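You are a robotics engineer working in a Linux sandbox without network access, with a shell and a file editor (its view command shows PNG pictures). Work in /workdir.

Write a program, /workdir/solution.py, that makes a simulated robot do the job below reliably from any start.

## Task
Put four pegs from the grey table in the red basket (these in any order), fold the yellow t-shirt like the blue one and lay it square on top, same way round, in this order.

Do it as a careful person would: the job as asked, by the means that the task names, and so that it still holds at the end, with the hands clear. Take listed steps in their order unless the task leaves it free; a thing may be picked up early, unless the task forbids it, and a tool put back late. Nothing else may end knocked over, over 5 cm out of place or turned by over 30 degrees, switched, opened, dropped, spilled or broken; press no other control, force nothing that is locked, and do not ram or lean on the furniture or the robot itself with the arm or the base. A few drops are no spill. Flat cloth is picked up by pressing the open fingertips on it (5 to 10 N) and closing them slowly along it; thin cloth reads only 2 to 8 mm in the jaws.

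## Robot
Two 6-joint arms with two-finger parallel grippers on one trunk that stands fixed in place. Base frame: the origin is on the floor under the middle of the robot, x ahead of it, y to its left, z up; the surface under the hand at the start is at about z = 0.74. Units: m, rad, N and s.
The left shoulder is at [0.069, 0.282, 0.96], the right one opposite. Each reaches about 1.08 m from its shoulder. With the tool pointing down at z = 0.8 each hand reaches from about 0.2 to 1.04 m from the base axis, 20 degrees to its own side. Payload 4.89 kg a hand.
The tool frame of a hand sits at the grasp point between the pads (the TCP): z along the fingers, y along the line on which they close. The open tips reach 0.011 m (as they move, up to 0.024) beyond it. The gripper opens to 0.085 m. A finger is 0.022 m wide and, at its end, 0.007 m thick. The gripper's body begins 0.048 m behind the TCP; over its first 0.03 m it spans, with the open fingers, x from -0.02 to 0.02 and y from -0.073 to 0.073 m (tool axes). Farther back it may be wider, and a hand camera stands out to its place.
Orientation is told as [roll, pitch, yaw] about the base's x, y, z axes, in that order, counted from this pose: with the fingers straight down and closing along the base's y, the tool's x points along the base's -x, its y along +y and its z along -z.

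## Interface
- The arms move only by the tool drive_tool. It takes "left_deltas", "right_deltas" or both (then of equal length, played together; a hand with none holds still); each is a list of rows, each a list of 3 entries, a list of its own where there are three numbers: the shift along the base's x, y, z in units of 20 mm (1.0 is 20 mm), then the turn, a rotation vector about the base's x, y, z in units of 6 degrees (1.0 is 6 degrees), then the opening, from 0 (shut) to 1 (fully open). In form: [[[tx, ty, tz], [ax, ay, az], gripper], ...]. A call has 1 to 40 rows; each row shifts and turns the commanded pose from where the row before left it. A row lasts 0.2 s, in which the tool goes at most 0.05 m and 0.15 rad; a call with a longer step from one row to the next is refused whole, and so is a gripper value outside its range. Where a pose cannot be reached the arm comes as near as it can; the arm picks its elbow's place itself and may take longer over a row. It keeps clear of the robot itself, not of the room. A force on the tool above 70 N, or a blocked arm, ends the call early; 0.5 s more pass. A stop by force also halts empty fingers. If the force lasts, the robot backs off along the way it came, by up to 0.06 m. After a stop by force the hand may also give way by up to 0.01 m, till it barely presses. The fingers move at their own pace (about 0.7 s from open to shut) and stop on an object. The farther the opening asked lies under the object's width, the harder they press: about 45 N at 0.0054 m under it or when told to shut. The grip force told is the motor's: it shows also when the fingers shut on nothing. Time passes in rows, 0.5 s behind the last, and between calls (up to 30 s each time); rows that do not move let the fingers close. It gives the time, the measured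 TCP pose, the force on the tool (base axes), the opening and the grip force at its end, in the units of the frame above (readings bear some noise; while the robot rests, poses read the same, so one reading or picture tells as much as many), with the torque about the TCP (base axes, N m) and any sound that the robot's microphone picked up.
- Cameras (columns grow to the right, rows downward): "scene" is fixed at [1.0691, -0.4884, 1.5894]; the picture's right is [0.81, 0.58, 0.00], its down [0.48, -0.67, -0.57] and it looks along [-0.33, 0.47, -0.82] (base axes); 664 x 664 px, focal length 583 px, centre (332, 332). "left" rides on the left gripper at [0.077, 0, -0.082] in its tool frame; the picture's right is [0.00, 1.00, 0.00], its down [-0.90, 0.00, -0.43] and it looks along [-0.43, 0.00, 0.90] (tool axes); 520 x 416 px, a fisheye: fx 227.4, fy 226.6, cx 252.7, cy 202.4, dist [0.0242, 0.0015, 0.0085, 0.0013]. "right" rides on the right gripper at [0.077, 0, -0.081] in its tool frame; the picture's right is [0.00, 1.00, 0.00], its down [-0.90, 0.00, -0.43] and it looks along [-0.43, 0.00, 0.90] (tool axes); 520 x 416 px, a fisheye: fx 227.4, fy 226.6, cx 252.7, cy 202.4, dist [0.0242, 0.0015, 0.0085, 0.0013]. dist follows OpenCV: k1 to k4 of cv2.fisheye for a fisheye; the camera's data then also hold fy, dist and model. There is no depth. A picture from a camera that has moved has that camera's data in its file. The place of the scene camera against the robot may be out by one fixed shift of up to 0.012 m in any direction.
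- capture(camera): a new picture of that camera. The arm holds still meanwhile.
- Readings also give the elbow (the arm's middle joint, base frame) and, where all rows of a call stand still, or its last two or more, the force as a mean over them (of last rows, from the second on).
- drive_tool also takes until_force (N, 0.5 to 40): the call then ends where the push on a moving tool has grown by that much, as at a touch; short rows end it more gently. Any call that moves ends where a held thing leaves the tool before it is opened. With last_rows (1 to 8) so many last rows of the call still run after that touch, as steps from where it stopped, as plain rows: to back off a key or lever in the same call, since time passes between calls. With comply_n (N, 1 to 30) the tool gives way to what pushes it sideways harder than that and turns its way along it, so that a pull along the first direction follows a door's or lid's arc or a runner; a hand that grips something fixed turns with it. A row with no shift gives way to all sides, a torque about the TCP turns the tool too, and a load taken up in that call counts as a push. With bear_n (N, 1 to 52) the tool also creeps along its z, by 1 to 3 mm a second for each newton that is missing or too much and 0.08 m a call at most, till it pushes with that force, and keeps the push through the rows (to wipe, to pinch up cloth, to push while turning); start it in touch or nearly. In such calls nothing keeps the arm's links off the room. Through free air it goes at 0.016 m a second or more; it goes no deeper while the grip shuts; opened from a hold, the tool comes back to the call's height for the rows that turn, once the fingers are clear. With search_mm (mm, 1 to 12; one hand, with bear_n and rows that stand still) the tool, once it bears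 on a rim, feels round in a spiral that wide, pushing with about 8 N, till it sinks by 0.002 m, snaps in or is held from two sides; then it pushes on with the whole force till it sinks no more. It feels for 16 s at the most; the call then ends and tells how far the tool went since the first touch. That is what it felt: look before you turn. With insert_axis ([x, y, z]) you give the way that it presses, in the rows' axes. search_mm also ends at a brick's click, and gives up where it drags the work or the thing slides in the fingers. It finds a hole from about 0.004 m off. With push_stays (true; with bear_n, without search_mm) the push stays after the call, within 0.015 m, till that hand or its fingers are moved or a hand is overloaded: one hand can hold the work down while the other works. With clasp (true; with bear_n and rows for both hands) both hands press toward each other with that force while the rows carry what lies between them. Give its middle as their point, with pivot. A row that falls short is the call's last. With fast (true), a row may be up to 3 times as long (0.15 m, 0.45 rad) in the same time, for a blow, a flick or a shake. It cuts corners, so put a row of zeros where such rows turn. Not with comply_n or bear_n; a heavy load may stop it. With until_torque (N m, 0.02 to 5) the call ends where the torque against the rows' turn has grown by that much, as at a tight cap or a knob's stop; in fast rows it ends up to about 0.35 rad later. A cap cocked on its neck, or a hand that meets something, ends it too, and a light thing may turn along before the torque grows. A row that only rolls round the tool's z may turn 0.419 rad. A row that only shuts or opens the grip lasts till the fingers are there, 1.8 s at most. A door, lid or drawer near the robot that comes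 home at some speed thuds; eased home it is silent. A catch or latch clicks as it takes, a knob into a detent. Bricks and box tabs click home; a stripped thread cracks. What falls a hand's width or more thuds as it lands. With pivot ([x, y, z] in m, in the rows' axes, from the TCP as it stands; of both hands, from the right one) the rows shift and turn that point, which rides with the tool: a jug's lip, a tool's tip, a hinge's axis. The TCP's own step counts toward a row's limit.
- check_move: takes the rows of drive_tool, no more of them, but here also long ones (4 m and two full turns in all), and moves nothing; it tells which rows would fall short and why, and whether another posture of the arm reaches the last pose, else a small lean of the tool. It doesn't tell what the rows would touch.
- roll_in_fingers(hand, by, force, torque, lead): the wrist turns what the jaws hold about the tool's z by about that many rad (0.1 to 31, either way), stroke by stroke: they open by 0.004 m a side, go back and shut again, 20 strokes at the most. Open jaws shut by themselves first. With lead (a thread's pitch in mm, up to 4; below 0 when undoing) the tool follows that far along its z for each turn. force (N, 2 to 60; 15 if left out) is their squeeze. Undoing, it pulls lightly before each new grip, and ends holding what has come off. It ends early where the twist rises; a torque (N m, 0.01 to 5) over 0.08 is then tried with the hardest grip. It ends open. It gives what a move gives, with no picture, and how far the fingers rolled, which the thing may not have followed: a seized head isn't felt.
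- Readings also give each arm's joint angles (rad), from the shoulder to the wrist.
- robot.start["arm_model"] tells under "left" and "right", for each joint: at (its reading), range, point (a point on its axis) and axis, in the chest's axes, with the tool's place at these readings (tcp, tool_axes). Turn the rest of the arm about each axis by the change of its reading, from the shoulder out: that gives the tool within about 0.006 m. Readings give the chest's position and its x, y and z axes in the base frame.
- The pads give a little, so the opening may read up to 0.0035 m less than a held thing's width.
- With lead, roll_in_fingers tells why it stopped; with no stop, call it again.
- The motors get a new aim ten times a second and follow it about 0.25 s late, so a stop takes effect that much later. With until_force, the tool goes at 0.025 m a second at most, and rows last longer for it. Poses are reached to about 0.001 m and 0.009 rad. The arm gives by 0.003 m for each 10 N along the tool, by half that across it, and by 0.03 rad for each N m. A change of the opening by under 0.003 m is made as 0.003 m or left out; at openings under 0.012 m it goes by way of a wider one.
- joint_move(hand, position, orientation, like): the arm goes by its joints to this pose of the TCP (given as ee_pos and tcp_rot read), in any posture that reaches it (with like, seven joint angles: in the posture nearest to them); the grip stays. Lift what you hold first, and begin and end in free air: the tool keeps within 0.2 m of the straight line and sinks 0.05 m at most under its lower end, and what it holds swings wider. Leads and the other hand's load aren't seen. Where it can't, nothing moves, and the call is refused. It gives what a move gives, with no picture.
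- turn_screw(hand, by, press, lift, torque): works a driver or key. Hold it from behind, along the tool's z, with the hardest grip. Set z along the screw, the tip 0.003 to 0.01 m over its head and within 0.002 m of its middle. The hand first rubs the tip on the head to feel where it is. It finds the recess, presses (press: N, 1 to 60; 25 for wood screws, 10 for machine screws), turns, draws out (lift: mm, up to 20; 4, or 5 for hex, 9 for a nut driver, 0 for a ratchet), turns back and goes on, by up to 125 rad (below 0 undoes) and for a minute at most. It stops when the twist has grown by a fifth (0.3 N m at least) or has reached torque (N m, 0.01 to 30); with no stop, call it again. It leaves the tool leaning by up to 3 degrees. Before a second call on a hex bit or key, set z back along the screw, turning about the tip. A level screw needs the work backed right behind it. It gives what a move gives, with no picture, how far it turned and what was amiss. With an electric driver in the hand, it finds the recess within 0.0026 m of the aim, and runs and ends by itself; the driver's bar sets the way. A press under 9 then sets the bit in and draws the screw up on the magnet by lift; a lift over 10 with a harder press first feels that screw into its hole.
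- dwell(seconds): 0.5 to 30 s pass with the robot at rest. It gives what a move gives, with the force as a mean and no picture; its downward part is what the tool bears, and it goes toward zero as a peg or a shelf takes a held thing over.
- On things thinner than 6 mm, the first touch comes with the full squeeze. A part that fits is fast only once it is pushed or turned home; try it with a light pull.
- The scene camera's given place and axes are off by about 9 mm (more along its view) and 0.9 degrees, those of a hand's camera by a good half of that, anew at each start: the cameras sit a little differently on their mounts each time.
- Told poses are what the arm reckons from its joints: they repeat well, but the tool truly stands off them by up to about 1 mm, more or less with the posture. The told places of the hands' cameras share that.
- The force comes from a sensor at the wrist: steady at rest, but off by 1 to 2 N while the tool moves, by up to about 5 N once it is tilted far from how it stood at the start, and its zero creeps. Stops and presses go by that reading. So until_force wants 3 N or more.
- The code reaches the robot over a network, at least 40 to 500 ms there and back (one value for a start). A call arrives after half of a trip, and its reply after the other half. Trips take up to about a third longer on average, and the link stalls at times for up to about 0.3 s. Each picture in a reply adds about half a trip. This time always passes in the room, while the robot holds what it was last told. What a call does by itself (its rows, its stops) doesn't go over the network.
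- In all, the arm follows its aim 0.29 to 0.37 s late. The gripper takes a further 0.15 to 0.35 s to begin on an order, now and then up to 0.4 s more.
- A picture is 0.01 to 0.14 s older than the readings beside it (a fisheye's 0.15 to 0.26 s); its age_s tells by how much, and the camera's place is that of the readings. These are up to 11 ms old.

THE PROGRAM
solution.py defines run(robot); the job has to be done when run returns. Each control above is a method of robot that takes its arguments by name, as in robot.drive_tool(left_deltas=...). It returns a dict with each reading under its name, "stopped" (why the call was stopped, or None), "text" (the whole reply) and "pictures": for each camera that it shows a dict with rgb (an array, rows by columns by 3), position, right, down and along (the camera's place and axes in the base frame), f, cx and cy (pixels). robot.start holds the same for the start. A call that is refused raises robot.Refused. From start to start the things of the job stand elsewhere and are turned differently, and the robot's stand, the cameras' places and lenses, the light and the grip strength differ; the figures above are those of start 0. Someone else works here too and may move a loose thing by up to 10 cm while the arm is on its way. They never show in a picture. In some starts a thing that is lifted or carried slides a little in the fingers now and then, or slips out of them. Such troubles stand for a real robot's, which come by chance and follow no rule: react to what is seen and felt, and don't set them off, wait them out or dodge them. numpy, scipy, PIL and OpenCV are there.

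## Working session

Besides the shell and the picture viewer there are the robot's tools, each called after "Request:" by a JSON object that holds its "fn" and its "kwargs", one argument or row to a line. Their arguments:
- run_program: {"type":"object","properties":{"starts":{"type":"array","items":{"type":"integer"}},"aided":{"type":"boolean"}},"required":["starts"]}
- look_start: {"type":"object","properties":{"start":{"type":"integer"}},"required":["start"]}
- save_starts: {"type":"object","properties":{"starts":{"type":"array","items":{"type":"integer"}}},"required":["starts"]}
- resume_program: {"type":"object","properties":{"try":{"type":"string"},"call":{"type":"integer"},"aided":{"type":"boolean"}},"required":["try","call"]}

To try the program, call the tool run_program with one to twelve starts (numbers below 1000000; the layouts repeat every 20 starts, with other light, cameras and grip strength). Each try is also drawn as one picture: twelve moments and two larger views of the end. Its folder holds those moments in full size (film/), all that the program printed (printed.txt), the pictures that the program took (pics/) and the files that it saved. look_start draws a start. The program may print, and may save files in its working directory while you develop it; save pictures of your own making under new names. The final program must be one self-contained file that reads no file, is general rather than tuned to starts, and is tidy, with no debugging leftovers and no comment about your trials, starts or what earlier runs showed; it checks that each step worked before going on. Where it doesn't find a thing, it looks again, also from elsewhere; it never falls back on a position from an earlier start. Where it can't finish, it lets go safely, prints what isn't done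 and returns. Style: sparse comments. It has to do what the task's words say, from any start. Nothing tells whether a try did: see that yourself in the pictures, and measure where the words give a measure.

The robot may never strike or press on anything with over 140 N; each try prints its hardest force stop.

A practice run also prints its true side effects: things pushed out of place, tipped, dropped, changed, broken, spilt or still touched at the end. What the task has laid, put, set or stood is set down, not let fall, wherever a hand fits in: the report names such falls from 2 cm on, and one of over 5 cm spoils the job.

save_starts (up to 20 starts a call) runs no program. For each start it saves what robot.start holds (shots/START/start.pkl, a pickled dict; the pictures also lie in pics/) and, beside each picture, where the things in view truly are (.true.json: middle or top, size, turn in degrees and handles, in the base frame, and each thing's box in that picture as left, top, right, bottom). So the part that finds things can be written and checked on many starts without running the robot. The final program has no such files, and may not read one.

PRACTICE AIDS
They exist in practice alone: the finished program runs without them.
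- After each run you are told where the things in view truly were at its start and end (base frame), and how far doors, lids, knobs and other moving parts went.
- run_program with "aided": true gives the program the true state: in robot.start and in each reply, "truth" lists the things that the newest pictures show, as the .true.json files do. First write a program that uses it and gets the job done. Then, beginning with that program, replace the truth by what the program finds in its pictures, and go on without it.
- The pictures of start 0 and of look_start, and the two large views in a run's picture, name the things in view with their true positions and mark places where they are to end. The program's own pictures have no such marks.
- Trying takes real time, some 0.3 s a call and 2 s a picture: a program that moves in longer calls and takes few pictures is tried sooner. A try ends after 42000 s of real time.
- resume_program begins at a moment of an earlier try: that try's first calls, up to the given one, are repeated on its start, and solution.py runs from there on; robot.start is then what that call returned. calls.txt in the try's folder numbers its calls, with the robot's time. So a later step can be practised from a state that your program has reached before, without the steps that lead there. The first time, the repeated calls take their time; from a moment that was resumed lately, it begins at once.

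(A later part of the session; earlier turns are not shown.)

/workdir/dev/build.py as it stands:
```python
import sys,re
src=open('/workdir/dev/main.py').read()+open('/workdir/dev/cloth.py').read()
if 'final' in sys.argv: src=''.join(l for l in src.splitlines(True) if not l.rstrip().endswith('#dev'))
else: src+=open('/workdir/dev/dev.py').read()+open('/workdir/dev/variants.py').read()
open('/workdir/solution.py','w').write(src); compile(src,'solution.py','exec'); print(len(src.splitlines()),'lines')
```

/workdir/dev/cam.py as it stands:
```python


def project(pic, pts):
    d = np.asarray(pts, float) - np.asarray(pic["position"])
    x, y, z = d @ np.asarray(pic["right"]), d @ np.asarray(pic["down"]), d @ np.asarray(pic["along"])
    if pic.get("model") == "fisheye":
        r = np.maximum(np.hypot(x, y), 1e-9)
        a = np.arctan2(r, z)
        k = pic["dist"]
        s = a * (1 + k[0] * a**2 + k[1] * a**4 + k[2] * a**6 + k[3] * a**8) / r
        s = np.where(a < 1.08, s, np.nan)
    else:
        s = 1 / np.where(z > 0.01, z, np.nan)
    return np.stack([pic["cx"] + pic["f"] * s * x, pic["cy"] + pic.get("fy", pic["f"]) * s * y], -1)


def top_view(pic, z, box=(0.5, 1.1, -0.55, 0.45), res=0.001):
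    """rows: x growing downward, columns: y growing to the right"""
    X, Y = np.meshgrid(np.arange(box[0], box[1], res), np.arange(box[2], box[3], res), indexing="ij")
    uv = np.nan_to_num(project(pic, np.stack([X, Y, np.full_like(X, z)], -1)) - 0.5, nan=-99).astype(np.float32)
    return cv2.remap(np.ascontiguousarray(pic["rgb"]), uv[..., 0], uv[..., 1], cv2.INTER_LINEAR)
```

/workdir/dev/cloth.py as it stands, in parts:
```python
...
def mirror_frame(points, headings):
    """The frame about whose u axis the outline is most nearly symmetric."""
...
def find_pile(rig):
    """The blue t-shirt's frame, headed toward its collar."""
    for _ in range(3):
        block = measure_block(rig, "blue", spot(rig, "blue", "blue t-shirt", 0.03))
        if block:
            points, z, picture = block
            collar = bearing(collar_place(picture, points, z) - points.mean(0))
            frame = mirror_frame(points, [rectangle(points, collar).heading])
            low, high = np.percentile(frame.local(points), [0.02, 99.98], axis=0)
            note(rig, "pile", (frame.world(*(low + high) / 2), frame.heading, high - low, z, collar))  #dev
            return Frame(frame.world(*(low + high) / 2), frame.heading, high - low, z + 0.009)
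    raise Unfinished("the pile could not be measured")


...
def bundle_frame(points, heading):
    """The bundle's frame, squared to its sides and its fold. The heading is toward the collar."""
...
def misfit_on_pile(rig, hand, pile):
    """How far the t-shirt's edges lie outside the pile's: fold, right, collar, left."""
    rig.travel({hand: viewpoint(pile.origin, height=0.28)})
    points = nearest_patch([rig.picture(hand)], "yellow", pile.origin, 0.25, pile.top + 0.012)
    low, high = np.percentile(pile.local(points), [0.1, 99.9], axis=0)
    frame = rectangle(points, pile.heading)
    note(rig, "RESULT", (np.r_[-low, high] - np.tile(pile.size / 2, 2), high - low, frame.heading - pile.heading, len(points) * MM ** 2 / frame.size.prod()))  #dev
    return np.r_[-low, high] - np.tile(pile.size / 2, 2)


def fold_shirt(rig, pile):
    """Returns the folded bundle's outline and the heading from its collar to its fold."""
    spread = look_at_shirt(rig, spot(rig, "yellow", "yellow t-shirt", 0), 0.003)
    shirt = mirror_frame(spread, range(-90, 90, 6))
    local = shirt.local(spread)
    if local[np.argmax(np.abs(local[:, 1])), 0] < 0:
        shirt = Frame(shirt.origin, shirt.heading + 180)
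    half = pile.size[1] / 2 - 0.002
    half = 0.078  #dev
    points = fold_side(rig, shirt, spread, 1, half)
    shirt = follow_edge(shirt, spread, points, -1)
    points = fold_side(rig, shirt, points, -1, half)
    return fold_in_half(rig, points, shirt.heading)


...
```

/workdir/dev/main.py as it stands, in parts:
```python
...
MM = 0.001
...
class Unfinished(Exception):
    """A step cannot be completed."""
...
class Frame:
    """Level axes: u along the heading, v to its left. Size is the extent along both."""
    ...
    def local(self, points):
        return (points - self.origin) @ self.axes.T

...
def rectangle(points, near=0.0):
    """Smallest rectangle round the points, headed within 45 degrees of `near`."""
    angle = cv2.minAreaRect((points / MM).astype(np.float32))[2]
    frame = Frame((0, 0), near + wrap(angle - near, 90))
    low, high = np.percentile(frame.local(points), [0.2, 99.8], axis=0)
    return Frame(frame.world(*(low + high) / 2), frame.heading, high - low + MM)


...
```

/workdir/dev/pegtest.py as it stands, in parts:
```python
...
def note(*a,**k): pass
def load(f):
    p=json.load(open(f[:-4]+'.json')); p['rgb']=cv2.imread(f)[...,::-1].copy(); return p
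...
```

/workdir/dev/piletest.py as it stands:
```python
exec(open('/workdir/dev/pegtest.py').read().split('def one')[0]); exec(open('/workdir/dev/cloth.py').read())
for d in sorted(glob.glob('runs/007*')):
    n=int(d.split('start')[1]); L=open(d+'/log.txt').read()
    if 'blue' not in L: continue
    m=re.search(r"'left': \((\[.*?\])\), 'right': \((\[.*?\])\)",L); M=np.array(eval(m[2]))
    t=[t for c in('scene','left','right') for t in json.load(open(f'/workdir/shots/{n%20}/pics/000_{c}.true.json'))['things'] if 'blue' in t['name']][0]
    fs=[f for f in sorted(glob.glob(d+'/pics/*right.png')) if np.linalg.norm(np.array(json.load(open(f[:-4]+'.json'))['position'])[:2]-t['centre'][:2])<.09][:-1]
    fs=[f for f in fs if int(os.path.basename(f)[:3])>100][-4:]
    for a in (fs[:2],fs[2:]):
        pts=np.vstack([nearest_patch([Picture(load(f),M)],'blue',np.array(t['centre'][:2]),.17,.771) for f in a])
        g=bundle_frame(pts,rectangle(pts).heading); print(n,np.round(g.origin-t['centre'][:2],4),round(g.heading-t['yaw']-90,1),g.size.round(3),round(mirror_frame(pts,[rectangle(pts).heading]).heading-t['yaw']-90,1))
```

```bash
cd /workdir && sed -i "s#t=\[t for c in('scene','left','right') for t in json.load(open(f'/workdir/shots/{n%20}/#t=[t for k in (0,100,120) for c in('scene','left','right') for t in json.load(open(f'/workdir/shots/{k+n%20}/#" dev/piletest.py && python3 dev/piletest.py; python3 - <<'E'
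import json
for n in range(20):
    for k in(0,100,120):
        th={t['name']:t for c in('scene','left','right') for t in json.load(open(f'/workdir/shots/{k+n}/pics/000_{c}.true.json'))['things']}
        if 'folded blue t-shirt' in th: t=th['folded blue t-shirt']; g=th.get('folded green t-shirt',t); print(n,t['centre'],t['yaw'],g['centre'][:2],end=' | '); break
E
```

```text
21 [-0.002  -0.0004] 0.2 [0.164 0.154] 1.1
21 [-0.0021 -0.0005] 0.1 [0.164 0.154] 1.1
22 [-0.0017 -0.0009] 0.2 [0.164 0.155] 0.5
22 [-0.0016 -0.0008] 0.3 [0.165 0.155] 0.9
24 [-0.0019 -0.0012] 0.2 [0.165 0.154] -0.1
24 [-0.0021 -0.0014] 0.3 [0.165 0.154] 0.9
27 [-0.0013 -0.0005] 0.3 [0.163 0.154] 0.9
27 [-0.0015 -0.0007] -0.3 [0.163 0.154] 0.2
29 [-0.0022 -0.0001] 0.3 [0.164 0.154] 0.6
29 [-0.0023 -0.0008] 0.4 [0.164 0.154] -0.1
38 [-0.0021 -0.0007] 0.1 [0.163 0.153] -0.1
38 [-0.0021 -0.0006] 0.0 [0.163 0.153] -0.1
0 [0.718, -0.367, 0.77] -89.0 [0.727, -0.375] | 1 [0.718, -0.367, 0.77] -89.0 [0.727, -0.375] | 2 [0.718, -0.367, 0.77] -89.0 [0.727, -0.375] | 3 [0.718, -0.367, 0.77] -89.0 [0.727, -0.375] | 4 [0.718, -0.367, 0.77] -89.0 [0.727, -0.375] | 5 [0.715, -0.382, 0.77] -88.0 [0.724, -0.39] | 6 [0.718, -0.367, 0.77] -89.0 [0.727, -0.375] | 7 [0.717, -0.388, 0.77] -90.0 [0.726, -0.397] | 8 [0.718, -0.367, 0.77] -89.0 [0.727, -0.375] | 9 [0.718, -0.367, 0.77] -89.0 [0.727, -0.375] | 10 [0.718, -0.367, 0.77] -89.0 [0.727, -0.375] | 11 [0.714, -0.361, 0.77] -88.0 [0.723, -0.369] | 12 [0.718, -0.367, 0.77] -89.0 [0.727, -0.375] | 13 [0.712, -0.379, 0.77] -88.0 [0.721, -0.386] | 14 [0.715, -0.358, 0.77] -90.0 [0.724, -0.367] | 15 [0.717, -0.366, 0.77] -89.0 [0.725, -0.375] | 16 [0.718, -0.367, 0.77] -89.0 [0.727, -0.375] | 17 [0.718, -0.367, 0.77] -89.0 [0.727, -0.375] | 18 [0.718, -0.367, 0.77] -89.0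 [0.727, -0.375] | 19 [0.715, -0.379, 0.77] -90.0 [0.724, -0.388] | 
```

```bash
cd /workdir && python3 - <<'E'
s=open('dev/cloth.py').read()
old=s[s.index('            frame = mirror_frame(points, [rectangle(points, collar).heading])'):s.index('    raise Unfinished("the pile could not be measured")')]
s=s.replace(old,'''            pile = bundle_frame(points, rectangle(points, collar).heading)
            return Frame(pile.origin, pile.heading, pile.size, z + 0.009)
''')
s=s.replace('''    frame = rectangle(points, pile.heading)
    note(rig, "RESULT", (np.r_[-low, high] - np.tile(pile.size / 2, 2), high - low, frame.heading - pile.heading, len(points) * MM ** 2 / frame.size.prod()))  #dev
''','''    frame = bundle_frame(points, pile.heading)
    note(rig, "RESULT", (np.r_[-low, high] - np.tile(pile.size / 2, 2), pile.local(frame.origin), frame.size, frame.heading - pile.heading, len(points) * MM ** 2 / (high - low).prod()))  #dev
''')
s=s.replace('''    half = pile.size[1] / 2 - 0.002
    half = 0.078  #dev
''','''    half = pile.size[1] / 2 + MM
''')
open('dev/cloth.py','w').write(s)
E
python3 dev/build.py && for v in 41 47; do echo == $v; python3 dev/sim.py $((v%20)) variant=$v 2>&1| grep -v "grab\|peg left\|  cloth\|^{" | cut -c1-200; grep RESULT /tmp/start$v/log.txt | cut -c1-130; done
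```

```text
990 lines
== 41
clock 390.1 calls 205
[ 9] RESULT: (([ 0.0214, 0.0022, -0.0119, 0.0022]), ([-0.0178, 0.0001]), ([0.1844, 0.1655]), 0.4387, 0.9724) | 359.8 l[0.58 0.48 1
[ 9] RESULT: (([0.017 , 0.0144, 0.0054, 0.0072]), ([-0.0055, -0.0026]), ([0.185 , 0.1659]), 8.5747, 0.8247) | 387.5 l[0.58 0.48 1.
== 47
clock 391.1 calls 205
[ 9] RESULT: (([ 0.0123, 0.0065, -0.0041, 0.002 ]), ([-0.0088, -0.0025]), ([0.1798, 0.1666]), -2.4286, 0.9404) | 382.3 l[0.58 0.48
```

Request:
{"fn": "run_program", "kwargs": {
  "starts": [40,41,42,43,44,45,46,47,48,56]
}}

```text
start 40: the program ran to its end; ended at 383 s after 211 calls; force stops 0; side effects: none; picture: runs/010_start40/film.png
truly, at the start (base frame, m): peg middle [0.907, 0.222, 0.748], turned -26.0 degrees; basket top [0.725, 0.27, 0.744], turned -86.0 degrees; peg middle [0.895, -0.428, 0.748], turned 24.0 degrees; peg middle [0.946, -0.297, 0.748], turned 27.0 degrees; peg middle [0.842, 0.296, 0.748], turned 11.0 degrees; yellow t-shirt middle [0.814, -0.05, 0.742], its own corners (two of the hem, then the upper outer ends) [[0.631, -0.185, 0.742], [0.632, 0.084, 0.745], [0.901, 0.159, 0.743], [0.901, -0.259, 0.743]], the middle of its top edge [0.974, -0.05, 0.742], 100% lying open; red basket middle [0.725, 0.27, 0.765], turned -86.0 degrees; folded blue t-shirt middle [0.718, -0.367, 0.77], turned -89.0 degrees; peg jaw middle [0.843, 0.308, 0.748], turned to -0.0 degrees (shut 0.0, open 17.0); folded green t-shirt middle [0.727, -0.375, 0.75], turned -91.0 degrees; peg jaw middle [0.915, 0.231, 0.748], turned to -0.0 degrees (shut 0.0, open 17.0); peg jaw middle [0.893, -0.416, 0.748], turned to -0.0 degrees (shut 0.0, open 17.0)
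truly, at the end (base frame, m): peg middle [0.746, 0.275, 0.752], turned -92.0 degrees; basket top [0.725, 0.27, 0.744], turned -86.0 degrees; peg middle [0.703, 0.271, 0.752], turned -85.0 degrees; peg middle [0.732, 0.27, 0.759], turned 95.0 degrees; peg middle [0.72, 0.267, 0.772], turned 94.0 degrees; yellow t-shirt middle [0.706, -0.367, 0.795], its own corners (two of the hem, then the upper outer ends) [[0.793, -0.299, 0.782], [0.799, -0.41, 0.797], [0.702, -0.427, 0.792], [0.698, -0.319, 0.796]], the middle of its top edge [0.782, -0.37, 0.804], 26% lying open; folded blue t-shirt middle [0.718, -0.367, 0.77], turned -89.0 degrees; folded green t-shirt middle [0.727, -0.375, 0.75], turned -91.0 degrees; peg jaw middle [0.709, 0.269, 0.769], turned to -0.0 degrees (shut 0.0, open 17.0); peg jaw middle [0.715, 0.269, 0.752], turned to -0.0 degrees (shut 0.0, open 17.0); red basket middle [0.725, 0.27, 0.765], turned -86.0 degrees; peg jaw middle [0.732, 0.272, 0.747], turned to -0.0 degrees (shut 0.0, open 17.0); peg jaw middle [0.757, 0.271, 0.752], turned to -0.0 degrees (shut 0.0, open 17.0)
truly, parts that move: peg jaw turns from 0 (shut) to 17 (open) degrees: -0 at the start, -0 to -0 on the way, -0 at the end; peg jaw turns from 0 (shut) to 17 (open) degrees: -0 at the start, -0 to -0 on the way, -0 at the end; peg jaw turns from 0 (shut) to 17 (open) degrees: -0 at the start, -0 to -0 on the way, -0 at the end; peg jaw turns from 0 (shut) to 17 (open) degrees: -0 at the start, -0 to -0 on the way, -0 at the end; peg jaw turns from 0 (shut) to 17 (open) degrees: 5.1 at the start, 5.1 to 5.1 on the way, 5.1 at the end; peg jaw turns from 0 (shut) to 17 (open) degrees: 5.1 at the start, 5.1 to 5.1 on the way, 5.1 at the end; peg jaw turns from 0 (shut) to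 17 (open) degrees: 5.1 at the start, 5.1 to 5.1 on the way, 5.1 at the end; peg jaw turns from 0 (shut) to 17 (open) degrees: 5.1 at the start, 5.1 to 5.1 on the way, 5.1 at the end

start 41: the program ran to its end; ended at 363 s after 202 calls; force stops 0; side effects: none; picture: runs/010_start41/film.png
truly, at the start (base frame, m): peg middle [0.973, -0.307, 0.748], turned 37.0 degrees; basket top [0.725, 0.27, 0.744], turned -86.0 degrees; peg middle [0.919, 0.324, 0.748], turned 12.0 degrees; peg middle [0.903, -0.424, 0.748], turned 0.0 degrees; peg middle [0.944, 0.188, 0.748], turned -43.0 degrees; yellow t-shirt middle [0.814, -0.05, 0.742], its own corners (two of the hem, then the upper outer ends) [[0.631, -0.185, 0.742], [0.632, 0.084, 0.745], [0.901, 0.159, 0.743], [0.901, -0.259, 0.743]], the middle of its top edge [0.974, -0.05, 0.742], 100% lying open; red basket middle [0.725, 0.27, 0.765], turned -86.0 degrees; folded blue t-shirt middle [0.718, -0.367, 0.77], turned -89.0 degrees; folded green t-shirt middle [0.727, -0.375, 0.75], turned -91.0 degrees; peg jaw middle [0.919, 0.336, 0.748], turned to -0.0 degrees (shut 0.0, open 17.0); peg jaw middle [0.906, -0.413, 0.748], turned to -0.0 degrees (shut 0.0, open 17.0)
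truly, at the end (base frame, m): peg middle [0.746, 0.271, 0.752], turned -92.0 degrees; basket top [0.725, 0.27, 0.744], turned -86.0 degrees; peg middle [0.698, 0.271, 0.752], turned -93.0 degrees; peg middle [0.726, 0.266, 0.759], turned 87.0 degrees; peg middle [0.716, 0.266, 0.771], turned 100.0 degrees; yellow t-shirt middle [0.727, -0.367, 0.795], its own corners (two of the hem, then the upper outer ends) [[0.806, -0.324, 0.788], [0.804, -0.41, 0.788], [0.744, -0.345, 0.8], [0.75, -0.351, 0.787]], the middle of its top edge [0.809, -0.364, 0.774], 29% lying open; folded blue t-shirt middle [0.718, -0.367, 0.77], turned -89.0 degrees; folded green t-shirt middle [0.727, -0.375, 0.75], turned -91.0 degrees; peg jaw middle [0.704, 0.267, 0.768], turned to -0.0 degrees (shut 0.0, open 17.0); peg jaw middle [0.709, 0.267, 0.752], turned to -0.0 degrees (shut 0.0, open 17.0); red basket middle [0.725, 0.27, 0.765], turned -86.0 degrees; peg jaw middle [0.727, 0.269, 0.747], turned to -0.0 degrees (shut 0.0, open 17.0); peg jaw middle [0.757, 0.267, 0.752], turned to -0.0 degrees (shut 0.0, open 17.0)
truly, parts that move: peg jaw turns from 0 (shut) to 17 (open) degrees: -0 at the start, -0 to -0 on the way, -0 at the end; peg jaw turns from 0 (shut) to 17 (open) degrees: -0 at the start, -0 to -0 on the way, -0 at the end; peg jaw turns from 0 (shut) to 17 (open) degrees: -0 at the start, -0 to -0 on the way, -0 at the end; peg jaw turns from 0 (shut) to 17 (open) degrees: -0 at the start, -0 to -0 on the way, -0 at the end; peg jaw turns from 0 (shut) to 17 (open) degrees: -0 at the start, -0 to -0 on the way, -0 at the end; peg jaw turns from 0 (shut) to 17 (open) degrees: 5.3 at the start, 5.3 to 5.3 on the way, 5.3 at the end; peg jaw turns from 0 (shut) to 17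 (open) degrees: 5.3 at the start, 5.3 to 5.3 on the way, 5.3 at the end; peg jaw turns from 0 (shut) to 17 (open) degrees: 5.3 at the start, 5.3 to 5.3 on the way, 5.3 at the end

start 42: the program ran to its end; ended at 368 s after 217 calls; force stops 0; side effects: none; picture: runs/010_start42/film.png
truly, at the start (base frame, m): peg middle [0.922, -0.355, 0.748], turned -7.0 degrees; basket top [0.725, 0.27, 0.744], turned -86.0 degrees; peg middle [0.964, 0.254, 0.748], turned -3.0 degrees; peg middle [0.741, 0.143, 0.748], turned -3.0 degrees; peg middle [0.917, -0.305, 0.748], turned -10.0 degrees; yellow t-shirt middle [0.814, -0.05, 0.742], its own corners (two of the hem, then the upper outer ends) [[0.631, -0.185, 0.742], [0.632, 0.084, 0.745], [0.901, 0.159, 0.743], [0.901, -0.259, 0.743]], the middle of its top edge [0.974, -0.05, 0.742], 100% lying open; folded blue t-shirt middle [0.718, -0.367, 0.77], turned -89.0 degrees; folded green t-shirt middle [0.727, -0.375, 0.75], turned -91.0 degrees; red basket middle [0.725, 0.27, 0.765], turned -86.0 degrees; peg jaw middle [0.745, 0.155, 0.748], turned to -0.0 degrees (shut 0.0, open 17.0); peg jaw middle [0.922, -0.295, 0.748], turned to -0.0 degrees (shut 0.0, open 17.0); peg jaw middle [0.926, -0.344, 0.748], turned to -0.0 degrees (shut 0.0, open 17.0)
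truly, at the end (base frame, m): peg middle [0.746, 0.274, 0.752], turned -87.0 degrees; basket top [0.725, 0.27, 0.744], turned -86.0 degrees; peg middle [0.702, 0.272, 0.752], turned -85.0 degrees; peg middle [0.73, 0.266, 0.759], turned 95.0 degrees; peg middle [0.72, 0.269, 0.771], turned 101.0 degrees; yellow t-shirt middle [0.702, -0.365, 0.794], its own corners (two of the hem, then the upper outer ends) [[0.767, -0.341, 0.789], [0.774, -0.384, 0.792], [0.708, -0.363, 0.785], [0.722, -0.334, 0.788]], the middle of its top edge [0.788, -0.368, 0.791], 27% lying open; folded blue t-shirt middle [0.712, -0.366, 0.77], turned -88.0 degrees; folded green t-shirt middle [0.721, -0.375, 0.75], turned -91.0 degrees; peg jaw middle [0.708, 0.27, 0.769], turned to -0.0 degrees (shut 0.0, open 17.0); peg jaw middle [0.714, 0.27, 0.752], turned to -0.0 degrees (shut 0.0, open 17.0); red basket middle [0.725, 0.27, 0.765], turned -86.0 degrees; peg jaw middle [0.729, 0.269, 0.747], turned to -0.0 degrees (shut 0.0, open 17.0); peg jaw middle [0.757, 0.272, 0.752], turned to -0.0 degrees (shut 0.0, open 17.0)
truly, parts that move: peg jaw turns from 0 (shut) to 17 (open) degrees: -0 at the start, -0 to 4.7 on the way, 4.7 at the end; peg jaw turns from 0 (shut) to 17 (open) degrees: -0 at the start, -0 to -0 on the way, -0 at the end; peg jaw turns from 0 (shut) to 17 (open) degrees: -0 at the start, -0 to -0 on the way, -0 at the end; peg jaw turns from 0 (shut) to 17 (open) degrees: -0 at the start, -0 to -0 on the way, -0 at the end; peg jaw turns from 0 (shut) to 17 (open) degrees: -0 at the start, -0 to -0 on the way, -0 at the end; peg jaw turns from 0 (shut) to 17 (open) degrees: 5.1 at the start, 5.1 to 5.1 on the way, 5.1 at the end; peg jaw turns from 0 (shut) to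 17 (open) degrees: 5.1 at the start, 5.1 to 5.1 on the way, 5.1 at the end; peg jaw turns from 0 (shut) to 17 (open) degrees: 5.1 at the start, 5.1 to 5.1 on the way, 5.1 at the end

start 43: the program ran to its end; ended at 377 s after 219 calls; force stops 0; side effects: none; picture: runs/010_start43/film.png
truly, at the start (base frame, m): peg middle [0.919, -0.319, 0.748], turned -14.0 degrees; basket top [0.725, 0.27, 0.744], turned -86.0 degrees; peg middle [0.905, -0.393, 0.748], turned -35.0 degrees; peg middle [0.866, 0.271, 0.748], turned 19.0 degrees; peg middle [0.878, 0.222, 0.748], turned -8.0 degrees; yellow t-shirt middle [0.814, -0.05, 0.742], its own corners (two of the hem, then the upper outer ends) [[0.631, -0.185, 0.742], [0.632, 0.084, 0.745], [0.901, 0.159, 0.743], [0.901, -0.259, 0.743]], the middle of its top edge [0.974, -0.05, 0.742], 100% lying open; folded blue t-shirt middle [0.718, -0.367, 0.77], turned -89.0 degrees; folded green t-shirt middle [0.727, -0.375, 0.75], turned -91.0 degrees; peg jaw middle [0.914, -0.386, 0.748], turned to -0.0 degrees (shut 0.0, open 17.0); peg jaw middle [0.925, -0.308, 0.748], turned to -0.0 degrees (shut 0.0, open 17.0); red basket middle [0.725, 0.27, 0.765], turned -86.0 degrees
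truly, at the end (base frame, m): peg middle [0.748, 0.275, 0.752], turned -86.0 degrees; basket top [0.725, 0.27, 0.744], turned -86.0 degrees; peg middle [0.704, 0.272, 0.752], turned -86.0 degrees; peg middle [0.736, 0.269, 0.759], turned 99.0 degrees; peg middle [0.721, 0.271, 0.768], turned 96.0 degrees; yellow t-shirt middle [0.713, -0.369, 0.79], its own corners (two of the hem, then the upper outer ends) [[0.787, -0.336, 0.789], [0.801, -0.407, 0.791], [0.738, -0.363, 0.785], [0.752, -0.332, 0.791]], the middle of its top edge [0.795, -0.37, 0.789], 32% lying open; folded blue t-shirt middle [0.716, -0.363, 0.77], turned -86.0 degrees; folded green t-shirt middle [0.727, -0.37, 0.75], turned -89.0 degrees; peg jaw middle [0.709, 0.273, 0.768], turned to -0.0 degrees (shut 0.0, open 17.0); peg jaw middle [0.716, 0.27, 0.752], turned to -0.0 degrees (shut 0.0, open 17.0); red basket middle [0.725, 0.27, 0.765], turned -86.0 degrees; peg jaw middle [0.736, 0.272, 0.747], turned to -0.0 degrees (shut 0.0, open 17.0); peg jaw middle [0.76, 0.272, 0.752], turned to -0.0 degrees (shut 0.0, open 17.0)
truly, parts that move: peg jaw turns from 0 (shut) to 17 (open) degrees: -0 at the start, -0 to -0 on the way, -0 at the end; peg jaw turns from 0 (shut) to 17 (open) degrees: -0 at the start, -0 to -0 on the way, -0 at the end; peg jaw turns from 0 (shut) to 17 (open) degrees: -0 at the start, -0 to -0 on the way, -0 at the end; peg jaw turns from 0 (shut) to 17 (open) degrees: -0 at the start, -0 to -0 on the way, -0 at the end; peg jaw turns from 0 (shut) to 17 (open) degrees: 4.6 at the start, 4.6 to 4.6 on the way, 4.6 at the end; peg jaw turns from 0 (shut) to 17 (open) degrees: 4.6 at the start, 4.6 to 4.6 on the way, 4.6 at the end; peg jaw turns from 0 (shut) to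 17 (open) degrees: 4.6 at the start, 4.6 to 4.6 on the way, 4.6 at the end; peg jaw turns from 0 (shut) to 17 (open) degrees: 4.6 at the start, 4.6 to 4.6 on the way, 4.6 at the end

start 44: the program ran to its end; ended at 370 s after 215 calls; force stops 0; side effects: none; picture: runs/010_start44/film.png
truly, at the start (base frame, m): peg middle [0.968, -0.423, 0.748], turned -29.0 degrees; basket top [0.725, 0.27, 0.744], turned -86.0 degrees; peg middle [0.93, 0.316, 0.748], turned -3.0 degrees; peg middle [0.876, 0.206, 0.748], turned -10.0 degrees; peg middle [0.98, -0.346, 0.748], turned 6.0 degrees; yellow t-shirt middle [0.814, -0.05, 0.742], its own corners (two of the hem, then the upper outer ends) [[0.631, -0.185, 0.742], [0.632, 0.084, 0.745], [0.901, 0.159, 0.743], [0.901, -0.259, 0.743]], the middle of its top edge [0.974, -0.05, 0.742], 100% lying open; red basket middle [0.725, 0.27, 0.765], turned -86.0 degrees; peg jaw middle [0.881, 0.216, 0.748], turned to -0.0 degrees (shut 0.0, open 17.0)
truly, at the end (base frame, m): peg middle [0.749, 0.273, 0.752], turned -90.0 degrees; basket top [0.725, 0.27, 0.744], turned -86.0 degrees; peg middle [0.704, 0.272, 0.752], turned -87.0 degrees; peg middle [0.734, 0.271, 0.759], turned 97.0 degrees; peg middle [0.722, 0.27, 0.768], turned 95.0 degrees; yellow t-shirt middle [0.707, -0.363, 0.792], its own corners (two of the hem, then the upper outer ends) [[0.776, -0.34, 0.789], [0.797, -0.39, 0.79], [0.714, -0.322, 0.798], [0.745, -0.366, 0.786]], the middle of its top edge [0.786, -0.367, 0.787], 28% lying open; folded blue t-shirt middle [0.71, -0.366, 0.77], turned -88.0 degrees; folded green t-shirt middle [0.721, -0.374, 0.75], turned -90.0 degrees; peg jaw middle [0.71, 0.272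, 0.768], turned to -0.0 degrees (shut 0.0, open 17.0); red basket middle [0.725, 0.27, 0.765], turned -86.0 degrees; peg jaw middle [0.716, 0.269, 0.752], turned to -0.0 degrees (shut 0.0, open 17.0); peg jaw middle [0.734, 0.274, 0.747], turned to -0.0 degrees (shut 0.0, open 17.0); peg jaw middle [0.76, 0.27, 0.752], turned to -0.0 degrees (shut 0.0, open 17.0)
truly, parts that move: peg jaw turns from 0 (shut) to 17 (open) degrees: -0 at the start, -0 to -0 on the way, -0 at the end; peg jaw turns from 0 (shut) to 17 (open) degrees: -0 at the start, -0 to -0 on the way, -0 at the end; peg jaw turns from 0 (shut) to 17 (open) degrees: -0 at the start, -0 to -0 on the way, -0 at the end; peg jaw turns from 0 (shut) to 17 (open) degrees: -0 at the start, -0 to -0 on the way, -0 at the end; peg jaw turns from 0 (shut) to 17 (open) degrees: -0 at the start, -0 to -0 on the way, -0 at the end; peg jaw turns from 0 (shut) to 17 (open) degrees: 5 at the start, 5 to 5 on the way, 5 at the end; peg jaw turns from 0 (shut) to 17 (open) degrees: 5 at the start, 5 to 5 on the way, 5 at the end; peg jaw turns from 0 (shut) to 17 (open) degrees: 4.8 at the start, 4.8 to 4.8 on the way, 4.8 at the end

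start 45: the program ran to its end; ended at 358 s after 206 calls; force stops 0; side effects: none; picture: runs/010_start45/film.png
truly, at the start (base frame, m): peg middle [0.763, -0.246, 0.748], turned 23.0 degrees; basket top [0.725, 0.27, 0.744], turned -86.0 degrees; peg middle [0.749, 0.159, 0.748], turned -12.0 degrees; peg middle [0.902, 0.298, 0.748], turned 10.0 degrees; peg middle [0.9, -0.407, 0.748], turned 32.0 degrees; yellow t-shirt middle [0.814, -0.05, 0.742], its own corners (two of the hem, then the upper outer ends) [[0.631, -0.185, 0.742], [0.632, 0.084, 0.745], [0.901, 0.159, 0.743], [0.901, -0.259, 0.743]], the middle of its top edge [0.974, -0.05, 0.742], 100% lying open; folded blue t-shirt middle [0.715, -0.382, 0.77], turned -88.0 degrees; folded green t-shirt middle [0.724, -0.39, 0.75], turned -91.0 degrees; peg jaw middle [0.761, -0.234, 0.748], turned to -0.0 degrees (shut 0.0, open 17.0); red basket middle [0.725, 0.27, 0.765], turned -86.0 degrees; peg jaw middle [0.755, 0.169, 0.748], turned to -0.0 degrees (shut 0.0, open 17.0); peg jaw middle [0.897, -0.395, 0.748], turned to -0.0 degrees (shut 0.0, open 17.0)
truly, at the end (base frame, m): peg middle [0.754, 0.273, 0.752], turned -87.0 degrees; basket top [0.725, 0.27, 0.744], turned -86.0 degrees; peg middle [0.702, 0.269, 0.752], turned -89.0 degrees; peg middle [0.739, 0.266, 0.759], turned 94.0 degrees; peg middle [0.72, 0.266, 0.768], turned 93.0 degrees; yellow t-shirt middle [0.706, -0.377, 0.793], its own corners (two of the hem, then the upper outer ends) [[0.79, -0.341, 0.791], [0.785, -0.397, 0.79], [0.707, -0.432, 0.792], [0.687, -0.338, 0.79]], the middle of its top edge [0.787, -0.365, 0.787], 29% lying open; folded blue t-shirt middle [0.713, -0.377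, 0.77], turned -86.0 degrees; folded green t-shirt middle [0.723, -0.389, 0.75], turned -91.0 degrees; peg jaw middle [0.709, 0.268, 0.768], turned to -0.0 degrees (shut 0.0, open 17.0); red basket middle [0.725, 0.27, 0.765], turned -86.0 degrees; peg jaw middle [0.713, 0.266, 0.752], turned to -0.0 degrees (shut 0.0, open 17.0); peg jaw middle [0.739, 0.269, 0.747], turned to -0.0 degrees (shut 0.0, open 17.0); peg jaw middle [0.766, 0.27, 0.752], turned to -0.0 degrees (shut 0.0, open 17.0)
truly, parts that move: peg jaw turns from 0 (shut) to 17 (open) degrees: -0 at the start, -0 to -0 on the way, -0 at the end; peg jaw turns from 0 (shut) to 17 (open) degrees: -0 at the start, -0 to -0 on the way, -0 at the end; peg jaw turns from 0 (shut) to 17 (open) degrees: -0 at the start, -0 to 5.1 on the way, 5.1 at the end; peg jaw turns from 0 (shut) to 17 (open) degrees: -0 at the start, -0 to -0 on the way, -0 at the end; peg jaw turns from 0 (shut) to 17 (open) degrees: 5.1 at the start, 5.1 to 5.1 on the way, 5.1 at the end; peg jaw turns from 0 (shut) to 17 (open) degrees: 5.1 at the start, 5.1 to 5.1 on the way, 5.1 at the end; peg jaw turns from 0 (shut) to 17 (open) degrees: 5.1 at the start, 5.1 to 5.1 on the way, 5.1 at the end; peg jaw turns from 0 (shut) to 17 (open) degrees: 5.1 at the start, 5.1 to 5.1 on the way, 5.1 at the end

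start 46: the program ran to its end; ended at 367 s after 210 calls; force stops 0; side effects: none; picture: runs/010_start46/film.png
truly, at the start (base frame, m): peg middle [0.853, 0.311, 0.748], turned 28.0 degrees; basket top [0.725, 0.27, 0.744], turned -86.0 degrees; peg middle [0.98, -0.413, 0.748], turned 13.0 degrees; peg middle [0.896, 0.221, 0.748], turned -43.0 degrees; peg middle [0.947, -0.31, 0.748], turned 48.0 degrees; yellow t-shirt middle [0.814, -0.05, 0.742], its own corners (two of the hem, then the upper outer ends) [[0.631, -0.185, 0.742], [0.632, 0.084, 0.745], [0.901, 0.159, 0.743], [0.901, -0.259, 0.743]], the middle of its top edge [0.974, -0.05, 0.742], 100% lying open; red basket middle [0.725, 0.27, 0.765], turned -86.0 degrees; peg jaw middle [0.85, 0.322, 0.748], turned to -0.0 degrees (shut 0.0, open 17.0); folded blue t-shirt middle [0.718, -0.367, 0.77], turned -89.0 degrees; peg jaw middle [0.906, 0.227, 0.748], turned to -0.0 degrees (shut 0.0, open 17.0); folded green t-shirt middle [0.727, -0.375, 0.75], turned -91.0 degrees
truly, at the end (base frame, m): peg middle [0.746, 0.272, 0.752], turned -90.0 degrees; basket top [0.725, 0.27, 0.744], turned -86.0 degrees; peg middle [0.705, 0.27, 0.752], turned -87.0 degrees; peg middle [0.734, 0.265, 0.759], turned 95.0 degrees; peg middle [0.72, 0.282, 0.77], turned 100.0 degrees; yellow t-shirt middle [0.712, -0.369, 0.794], its own corners (two of the hem, then the upper outer ends) [[0.798, -0.331, 0.794], [0.799, -0.407, 0.791], [0.726, -0.412, 0.788], [0.722, -0.324, 0.79]], the middle of its top edge [0.786, -0.379, 0.786], 30% lying open; folded blue t-shirt middle [0.719, -0.371, 0.77], turned -91.0 degrees; folded green t-shirt middle [0.728, -0.376, 0.75], turned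 -91.0 degrees; peg jaw middle [0.708, 0.283, 0.769], turned to -0.0 degrees (shut 0.0, open 17.0); red basket middle [0.725, 0.27, 0.765], turned -86.0 degrees; peg jaw middle [0.717, 0.268, 0.752], turned to -0.0 degrees (shut 0.0, open 17.0); peg jaw middle [0.734, 0.267, 0.747], turned to -0.0 degrees (shut 0.0, open 17.0); peg jaw middle [0.757, 0.269, 0.752], turned to -0.0 degrees (shut 0.0, open 17.0)
truly, parts that move: peg jaw turns from 0 (shut) to 17 (open) degrees: -0 at the start, -0 to -0 on the way, -0 at the end; peg jaw turns from 0 (shut) to 17 (open) degrees: -0 at the start, -0 to -0 on the way, -0 at the end; peg jaw turns from 0 (shut) to 17 (open) degrees: -0 at the start, -0 to -0 on the way, -0 at the end; peg jaw turns from 0 (shut) to 17 (open) degrees: -0 at the start, -0 to -0 on the way, -0 at the end; peg jaw turns from 0 (shut) to 17 (open) degrees: -0 at the start, -0 to -0 on the way, -0 at the end; peg jaw turns from 0 (shut) to 17 (open) degrees: 5.2 at the start, 5.2 to 5.2 on the way, 5.2 at the end; peg jaw turns from 0 (shut) to 17 (open) degrees: 5.2 at the start, 5.2 to 5.2 on the way, 5.2 at the end; peg jaw turns from 0 (shut) to 17 (open) degrees: 5.2 at the start, 5.2 to 5.2 on the way, 5.2 at the end

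start 47: the program ran to its end; ended at 342 s after 208 calls; force stops 0; side effects: none; picture: runs/010_start47/film.png
truly, at the start (base frame, m): peg middle [0.765, -0.223, 0.748], turned 44.0 degrees; basket top [0.725, 0.27, 0.744], turned -86.0 degrees; peg middle [0.95, -0.42, 0.748], turned -39.0 degrees; peg middle [0.915, 0.3, 0.748], turned -2.0 degrees; peg middle [0.954, 0.216, 0.748], turned -11.0 degrees; yellow t-shirt middle [0.814, -0.05, 0.742], its own corners (two of the hem, then the upper outer ends) [[0.631, -0.185, 0.742], [0.632, 0.084, 0.745], [0.901, 0.159, 0.743], [0.901, -0.259, 0.743]], the middle of its top edge [0.974, -0.05, 0.742], 100% lying open; folded blue t-shirt middle [0.717, -0.388, 0.77], turned -90.0 degrees; folded green t-shirt middle [0.726, -0.397, 0.75], turned -92.0 degrees; peg jaw middle [0.759, -0.212, 0.748], turned to -0.0 degrees (shut 0.0, open 17.0); peg jaw middle [0.96, -0.413, 0.748], turned to -0.0 degrees (shut 0.0, open 17.0); red basket middle [0.725, 0.27, 0.765], turned -86.0 degrees
truly, at the end (base frame, m): peg middle [0.744, 0.273, 0.752], turned -91.0 degrees; basket top [0.725, 0.27, 0.744], turned -86.0 degrees; peg middle [0.703, 0.271, 0.752], turned -89.0 degrees; peg middle [0.729, 0.268, 0.759], turned 93.0 degrees; peg middle [0.72, 0.269, 0.771], turned 99.0 degrees; yellow t-shirt middle [0.71, -0.384, 0.793], its own corners (two of the hem, then the upper outer ends) [[0.799, -0.367, 0.795], [0.809, -0.432, 0.795], [0.693, -0.434, 0.789], [0.69, -0.326, 0.798]], the middle of its top edge [0.782, -0.379, 0.789], 29% lying open; folded blue t-shirt middle [0.714, -0.388, 0.77], turned -89.0 degrees; folded green t-shirt middle [0.724, -0.396, 0.75], turned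 -92.0 degrees; peg jaw middle [0.709, 0.27, 0.77], turned to -0.0 degrees (shut 0.0, open 17.0); red basket middle [0.725, 0.27, 0.765], turned -86.0 degrees; peg jaw middle [0.715, 0.268, 0.752], turned to -0.0 degrees (shut 0.0, open 17.0); peg jaw middle [0.755, 0.27, 0.752], turned to -0.0 degrees (shut 0.0, open 17.0)
truly, parts that move: peg jaw turns from 0 (shut) to 17 (open) degrees: -0 at the start, -0 to -0 on the way, -0 at the end; peg jaw turns from 0 (shut) to 17 (open) degrees: -0 at the start, -0 to -0 on the way, -0 at the end; peg jaw turns from 0 (shut) to 17 (open) degrees: -0 at the start, -0 to -0 on the way, -0 at the end; peg jaw turns from 0 (shut) to 17 (open) degrees: -0 at the start, -0 to 4 on the way, 4 at the end; peg jaw turns from 0 (shut) to 17 (open) degrees: -0 at the start, -0 to 2.3 on the way, 2.3 at the end; peg jaw turns from 0 (shut) to 17 (open) degrees: 2.4 at the start, 2.4 to 2.4 on the way, 2.4 at the end; peg jaw turns from 0 (shut) to 17 (open) degrees: 2.9 at the start, 2.9 to 2.9 on the way, 2.9 at the end; peg jaw turns from 0 (shut) to 17 (open) degrees: 2.9 at the start, 2.9 to 2.9 on the way, 2.9 at the end

start 48: the program ran to its end; ended at 365 s after 207 calls; force stops 0; side effects: none; picture: runs/010_start48/film.png
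truly, at the start (base frame, m): peg middle [0.897, 0.217, 0.748], turned -3.0 degrees; basket top [0.725, 0.27, 0.744], turned -86.0 degrees; peg middle [0.96, -0.334, 0.748], turned -14.0 degrees; peg middle [0.944, -0.384, 0.748], turned -2.0 degrees; peg middle [0.867, 0.275, 0.748], turned -21.0 degrees; yellow t-shirt middle [0.814, -0.05, 0.742], its own corners (two of the hem, then the upper outer ends) [[0.631, -0.185, 0.742], [0.632, 0.084, 0.745], [0.901, 0.159, 0.743], [0.901, -0.259, 0.743]], the middle of its top edge [0.974, -0.05, 0.742], 100% lying open; red basket middle [0.725, 0.27, 0.765], turned -86.0 degrees; peg jaw middle [0.875, 0.284, 0.748], turned to -0.0 degrees (shut 0.0, open 17.0); peg jaw middle [0.901, 0.228, 0.748], turned to -0.0 degrees (shut 0.0, open 17.0)
truly, at the end (base frame, m): peg middle [0.744, 0.274, 0.752], turned -90.0 degrees; basket top [0.725, 0.27, 0.744], turned -86.0 degrees; peg middle [0.697, 0.271, 0.752], turned -90.0 degrees; peg middle [0.724, 0.269, 0.759], turned 93.0 degrees; peg middle [0.716, 0.27, 0.771], turned 104.0 degrees; yellow t-shirt middle [0.715, -0.365, 0.8], its own corners (two of the hem, then the upper outer ends) [[0.805, -0.326, 0.807], [0.806, -0.403, 0.795], [0.736, -0.349, 0.799], [0.691, -0.326, 0.793]], the middle of its top edge [0.794, -0.374, 0.808], 24% lying open; folded blue t-shirt middle [0.718, -0.367, 0.77], turned -89.0 degrees; folded green t-shirt middle [0.727, -0.375, 0.75], turned -91.0 degrees; peg jaw middle [0.704, 0.27, 0.768], turned to -0.0 degrees (shut 0.0, open 17.0); peg jaw middle [0.708, 0.268, 0.752], turned to -0.0 degrees (shut 0.0, open 17.0); red basket middle [0.725, 0.27, 0.765], turned -86.0 degrees; peg jaw middle [0.724, 0.271, 0.747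], turned to -0.0 degrees (shut 0.0, open 17.0); peg jaw middle [0.756, 0.271, 0.752], turned to -0.0 degrees (shut 0.0, open 17.0)
truly, parts that move: peg jaw turns from 0 (shut) to 17 (open) degrees: -0 at the start, -0 to -0 on the way, -0 at the end; peg jaw turns from 0 (shut) to 17 (open) degrees: -0 at the start, -0 to -0 on the way, -0 at the end; peg jaw turns from 0 (shut) to 17 (open) degrees: -0 at the start, -0 to -0 on the way, -0 at the end; peg jaw turns from 0 (shut) to 17 (open) degrees: -0 at the start, -0 to 5.5 on the way, 5.5 at the end; peg jaw turns from 0 (shut) to 17 (open) degrees: -0 at the start, -0 to 5.2 on the way, 5.2 at the end; peg jaw turns from 0 (shut) to 17 (open) degrees: 5 at the start, 5 to 5 on the way, 5 at the end; peg jaw turns from 0 (shut) to 17 (open) degrees: 5 at the start, 5 to 5 on the way, 5 at the end; peg jaw turns from 0 (shut) to 17 (open) degrees: 4.9 at the start, 4.9 to 4.9 on the way, 4.9 at the end

start 56: the program ran to its end; ended at 355 s after 204 calls; force stops 0; side effects: none; picture: runs/010_start56/film.png
truly, at the start (base frame, m): peg middle [0.891, -0.431, 0.748], turned 7.0 degrees; basket top [0.725, 0.27, 0.744], turned -86.0 degrees; peg middle [0.845, 0.283, 0.748], turned 7.0 degrees; peg middle [0.873, 0.229, 0.748], turned -15.0 degrees; peg middle [0.922, -0.329, 0.748], turned 48.0 degrees; yellow t-shirt middle [0.814, -0.05, 0.742], its own corners (two of the hem, then the upper outer ends) [[0.631, -0.185, 0.742], [0.632, 0.084, 0.745], [0.901, 0.159, 0.743], [0.901, -0.259, 0.743]], the middle of its top edge [0.974, -0.05, 0.742], 100% lying open; red basket middle [0.725, 0.27, 0.765], turned -86.0 degrees; folded blue t-shirt middle [0.718, -0.367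, 0.77], turned -89.0 degrees; peg jaw middle [0.847, 0.295, 0.748], turned to -0.0 degrees (shut 0.0, open 17.0); folded green t-shirt middle [0.727, -0.375, 0.75], turned -91.0 degrees; peg jaw middle [0.879, 0.239, 0.748], turned to -0.0 degrees (shut 0.0, open 17.0)
truly, at the end (base frame, m): peg middle [0.748, 0.274, 0.752], turned -87.0 degrees; basket top [0.725, 0.27, 0.744], turned -86.0 degrees; peg middle [0.702, 0.271, 0.752], turned -85.0 degrees; peg middle [0.738, 0.268, 0.759], turned 96.0 degrees; peg middle [0.719, 0.27, 0.768], turned 95.0 degrees; yellow t-shirt middle [0.709, -0.367, 0.792], its own corners (two of the hem, then the upper outer ends) [[0.793, -0.337, 0.79], [0.802, -0.404, 0.792], [0.746, -0.37, 0.787], [0.72, -0.356, 0.785]], the middle of its top edge [0.783, -0.359, 0.788], 31% lying open; folded blue t-shirt middle [0.718, -0.367, 0.77], turned -89.0 degrees; folded green t-shirt middle [0.727, -0.375, 0.75], turned -91.0 degrees; peg jaw middle [0.708, 0.272, 0.768], turned to -0.0 degrees (shut 0.0, open 17.0); peg jaw middle [0.714, 0.269, 0.752], turned to -0.0 degrees (shut 0.0, open 17.0); red basket middle [0.725, 0.27, 0.765], turned -86.0 degrees; peg jaw middle [0.76, 0.272, 0.752], turned to -0.0 degrees (shut 0.0, open 17.0)
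truly, parts that move: peg jaw turns from 0 (shut) to 17 (open) degrees: -0 at the start, -0 to 3.2 on the way, 3.2 at the end; peg jaw turns from 0 (shut) to 17 (open) degrees: -0 at the start, -0 to -0 on the way, -0 at the end; peg jaw turns from 0 (shut) to 17 (open) degrees: -0 at the start, -0 to -0 on the way, -0 at the end; peg jaw turns from 0 (shut) to 17 (open) degrees: -0 at the start, -0 to -0 on the way, -0 at the end; peg jaw turns from 0 (shut) to 17 (open) degrees: 3.1 at the start, 3.1 to 3.1 on the way, 3.1 at the end; peg jaw turns from 0 (shut) to 17 (open) degrees: 3.1 at the start, 3.1 to 3.1 on the way, 3.1 at the end; peg jaw turns from 0 (shut) to 17 (open) degrees: 3.3 at the start, 3.3 to 3.3 on the way, 3.3 at the end; peg jaw turns from 0 (shut) to 17 (open) degrees: -0 at the start, -0 to -0 on the way, -0 at the end
```

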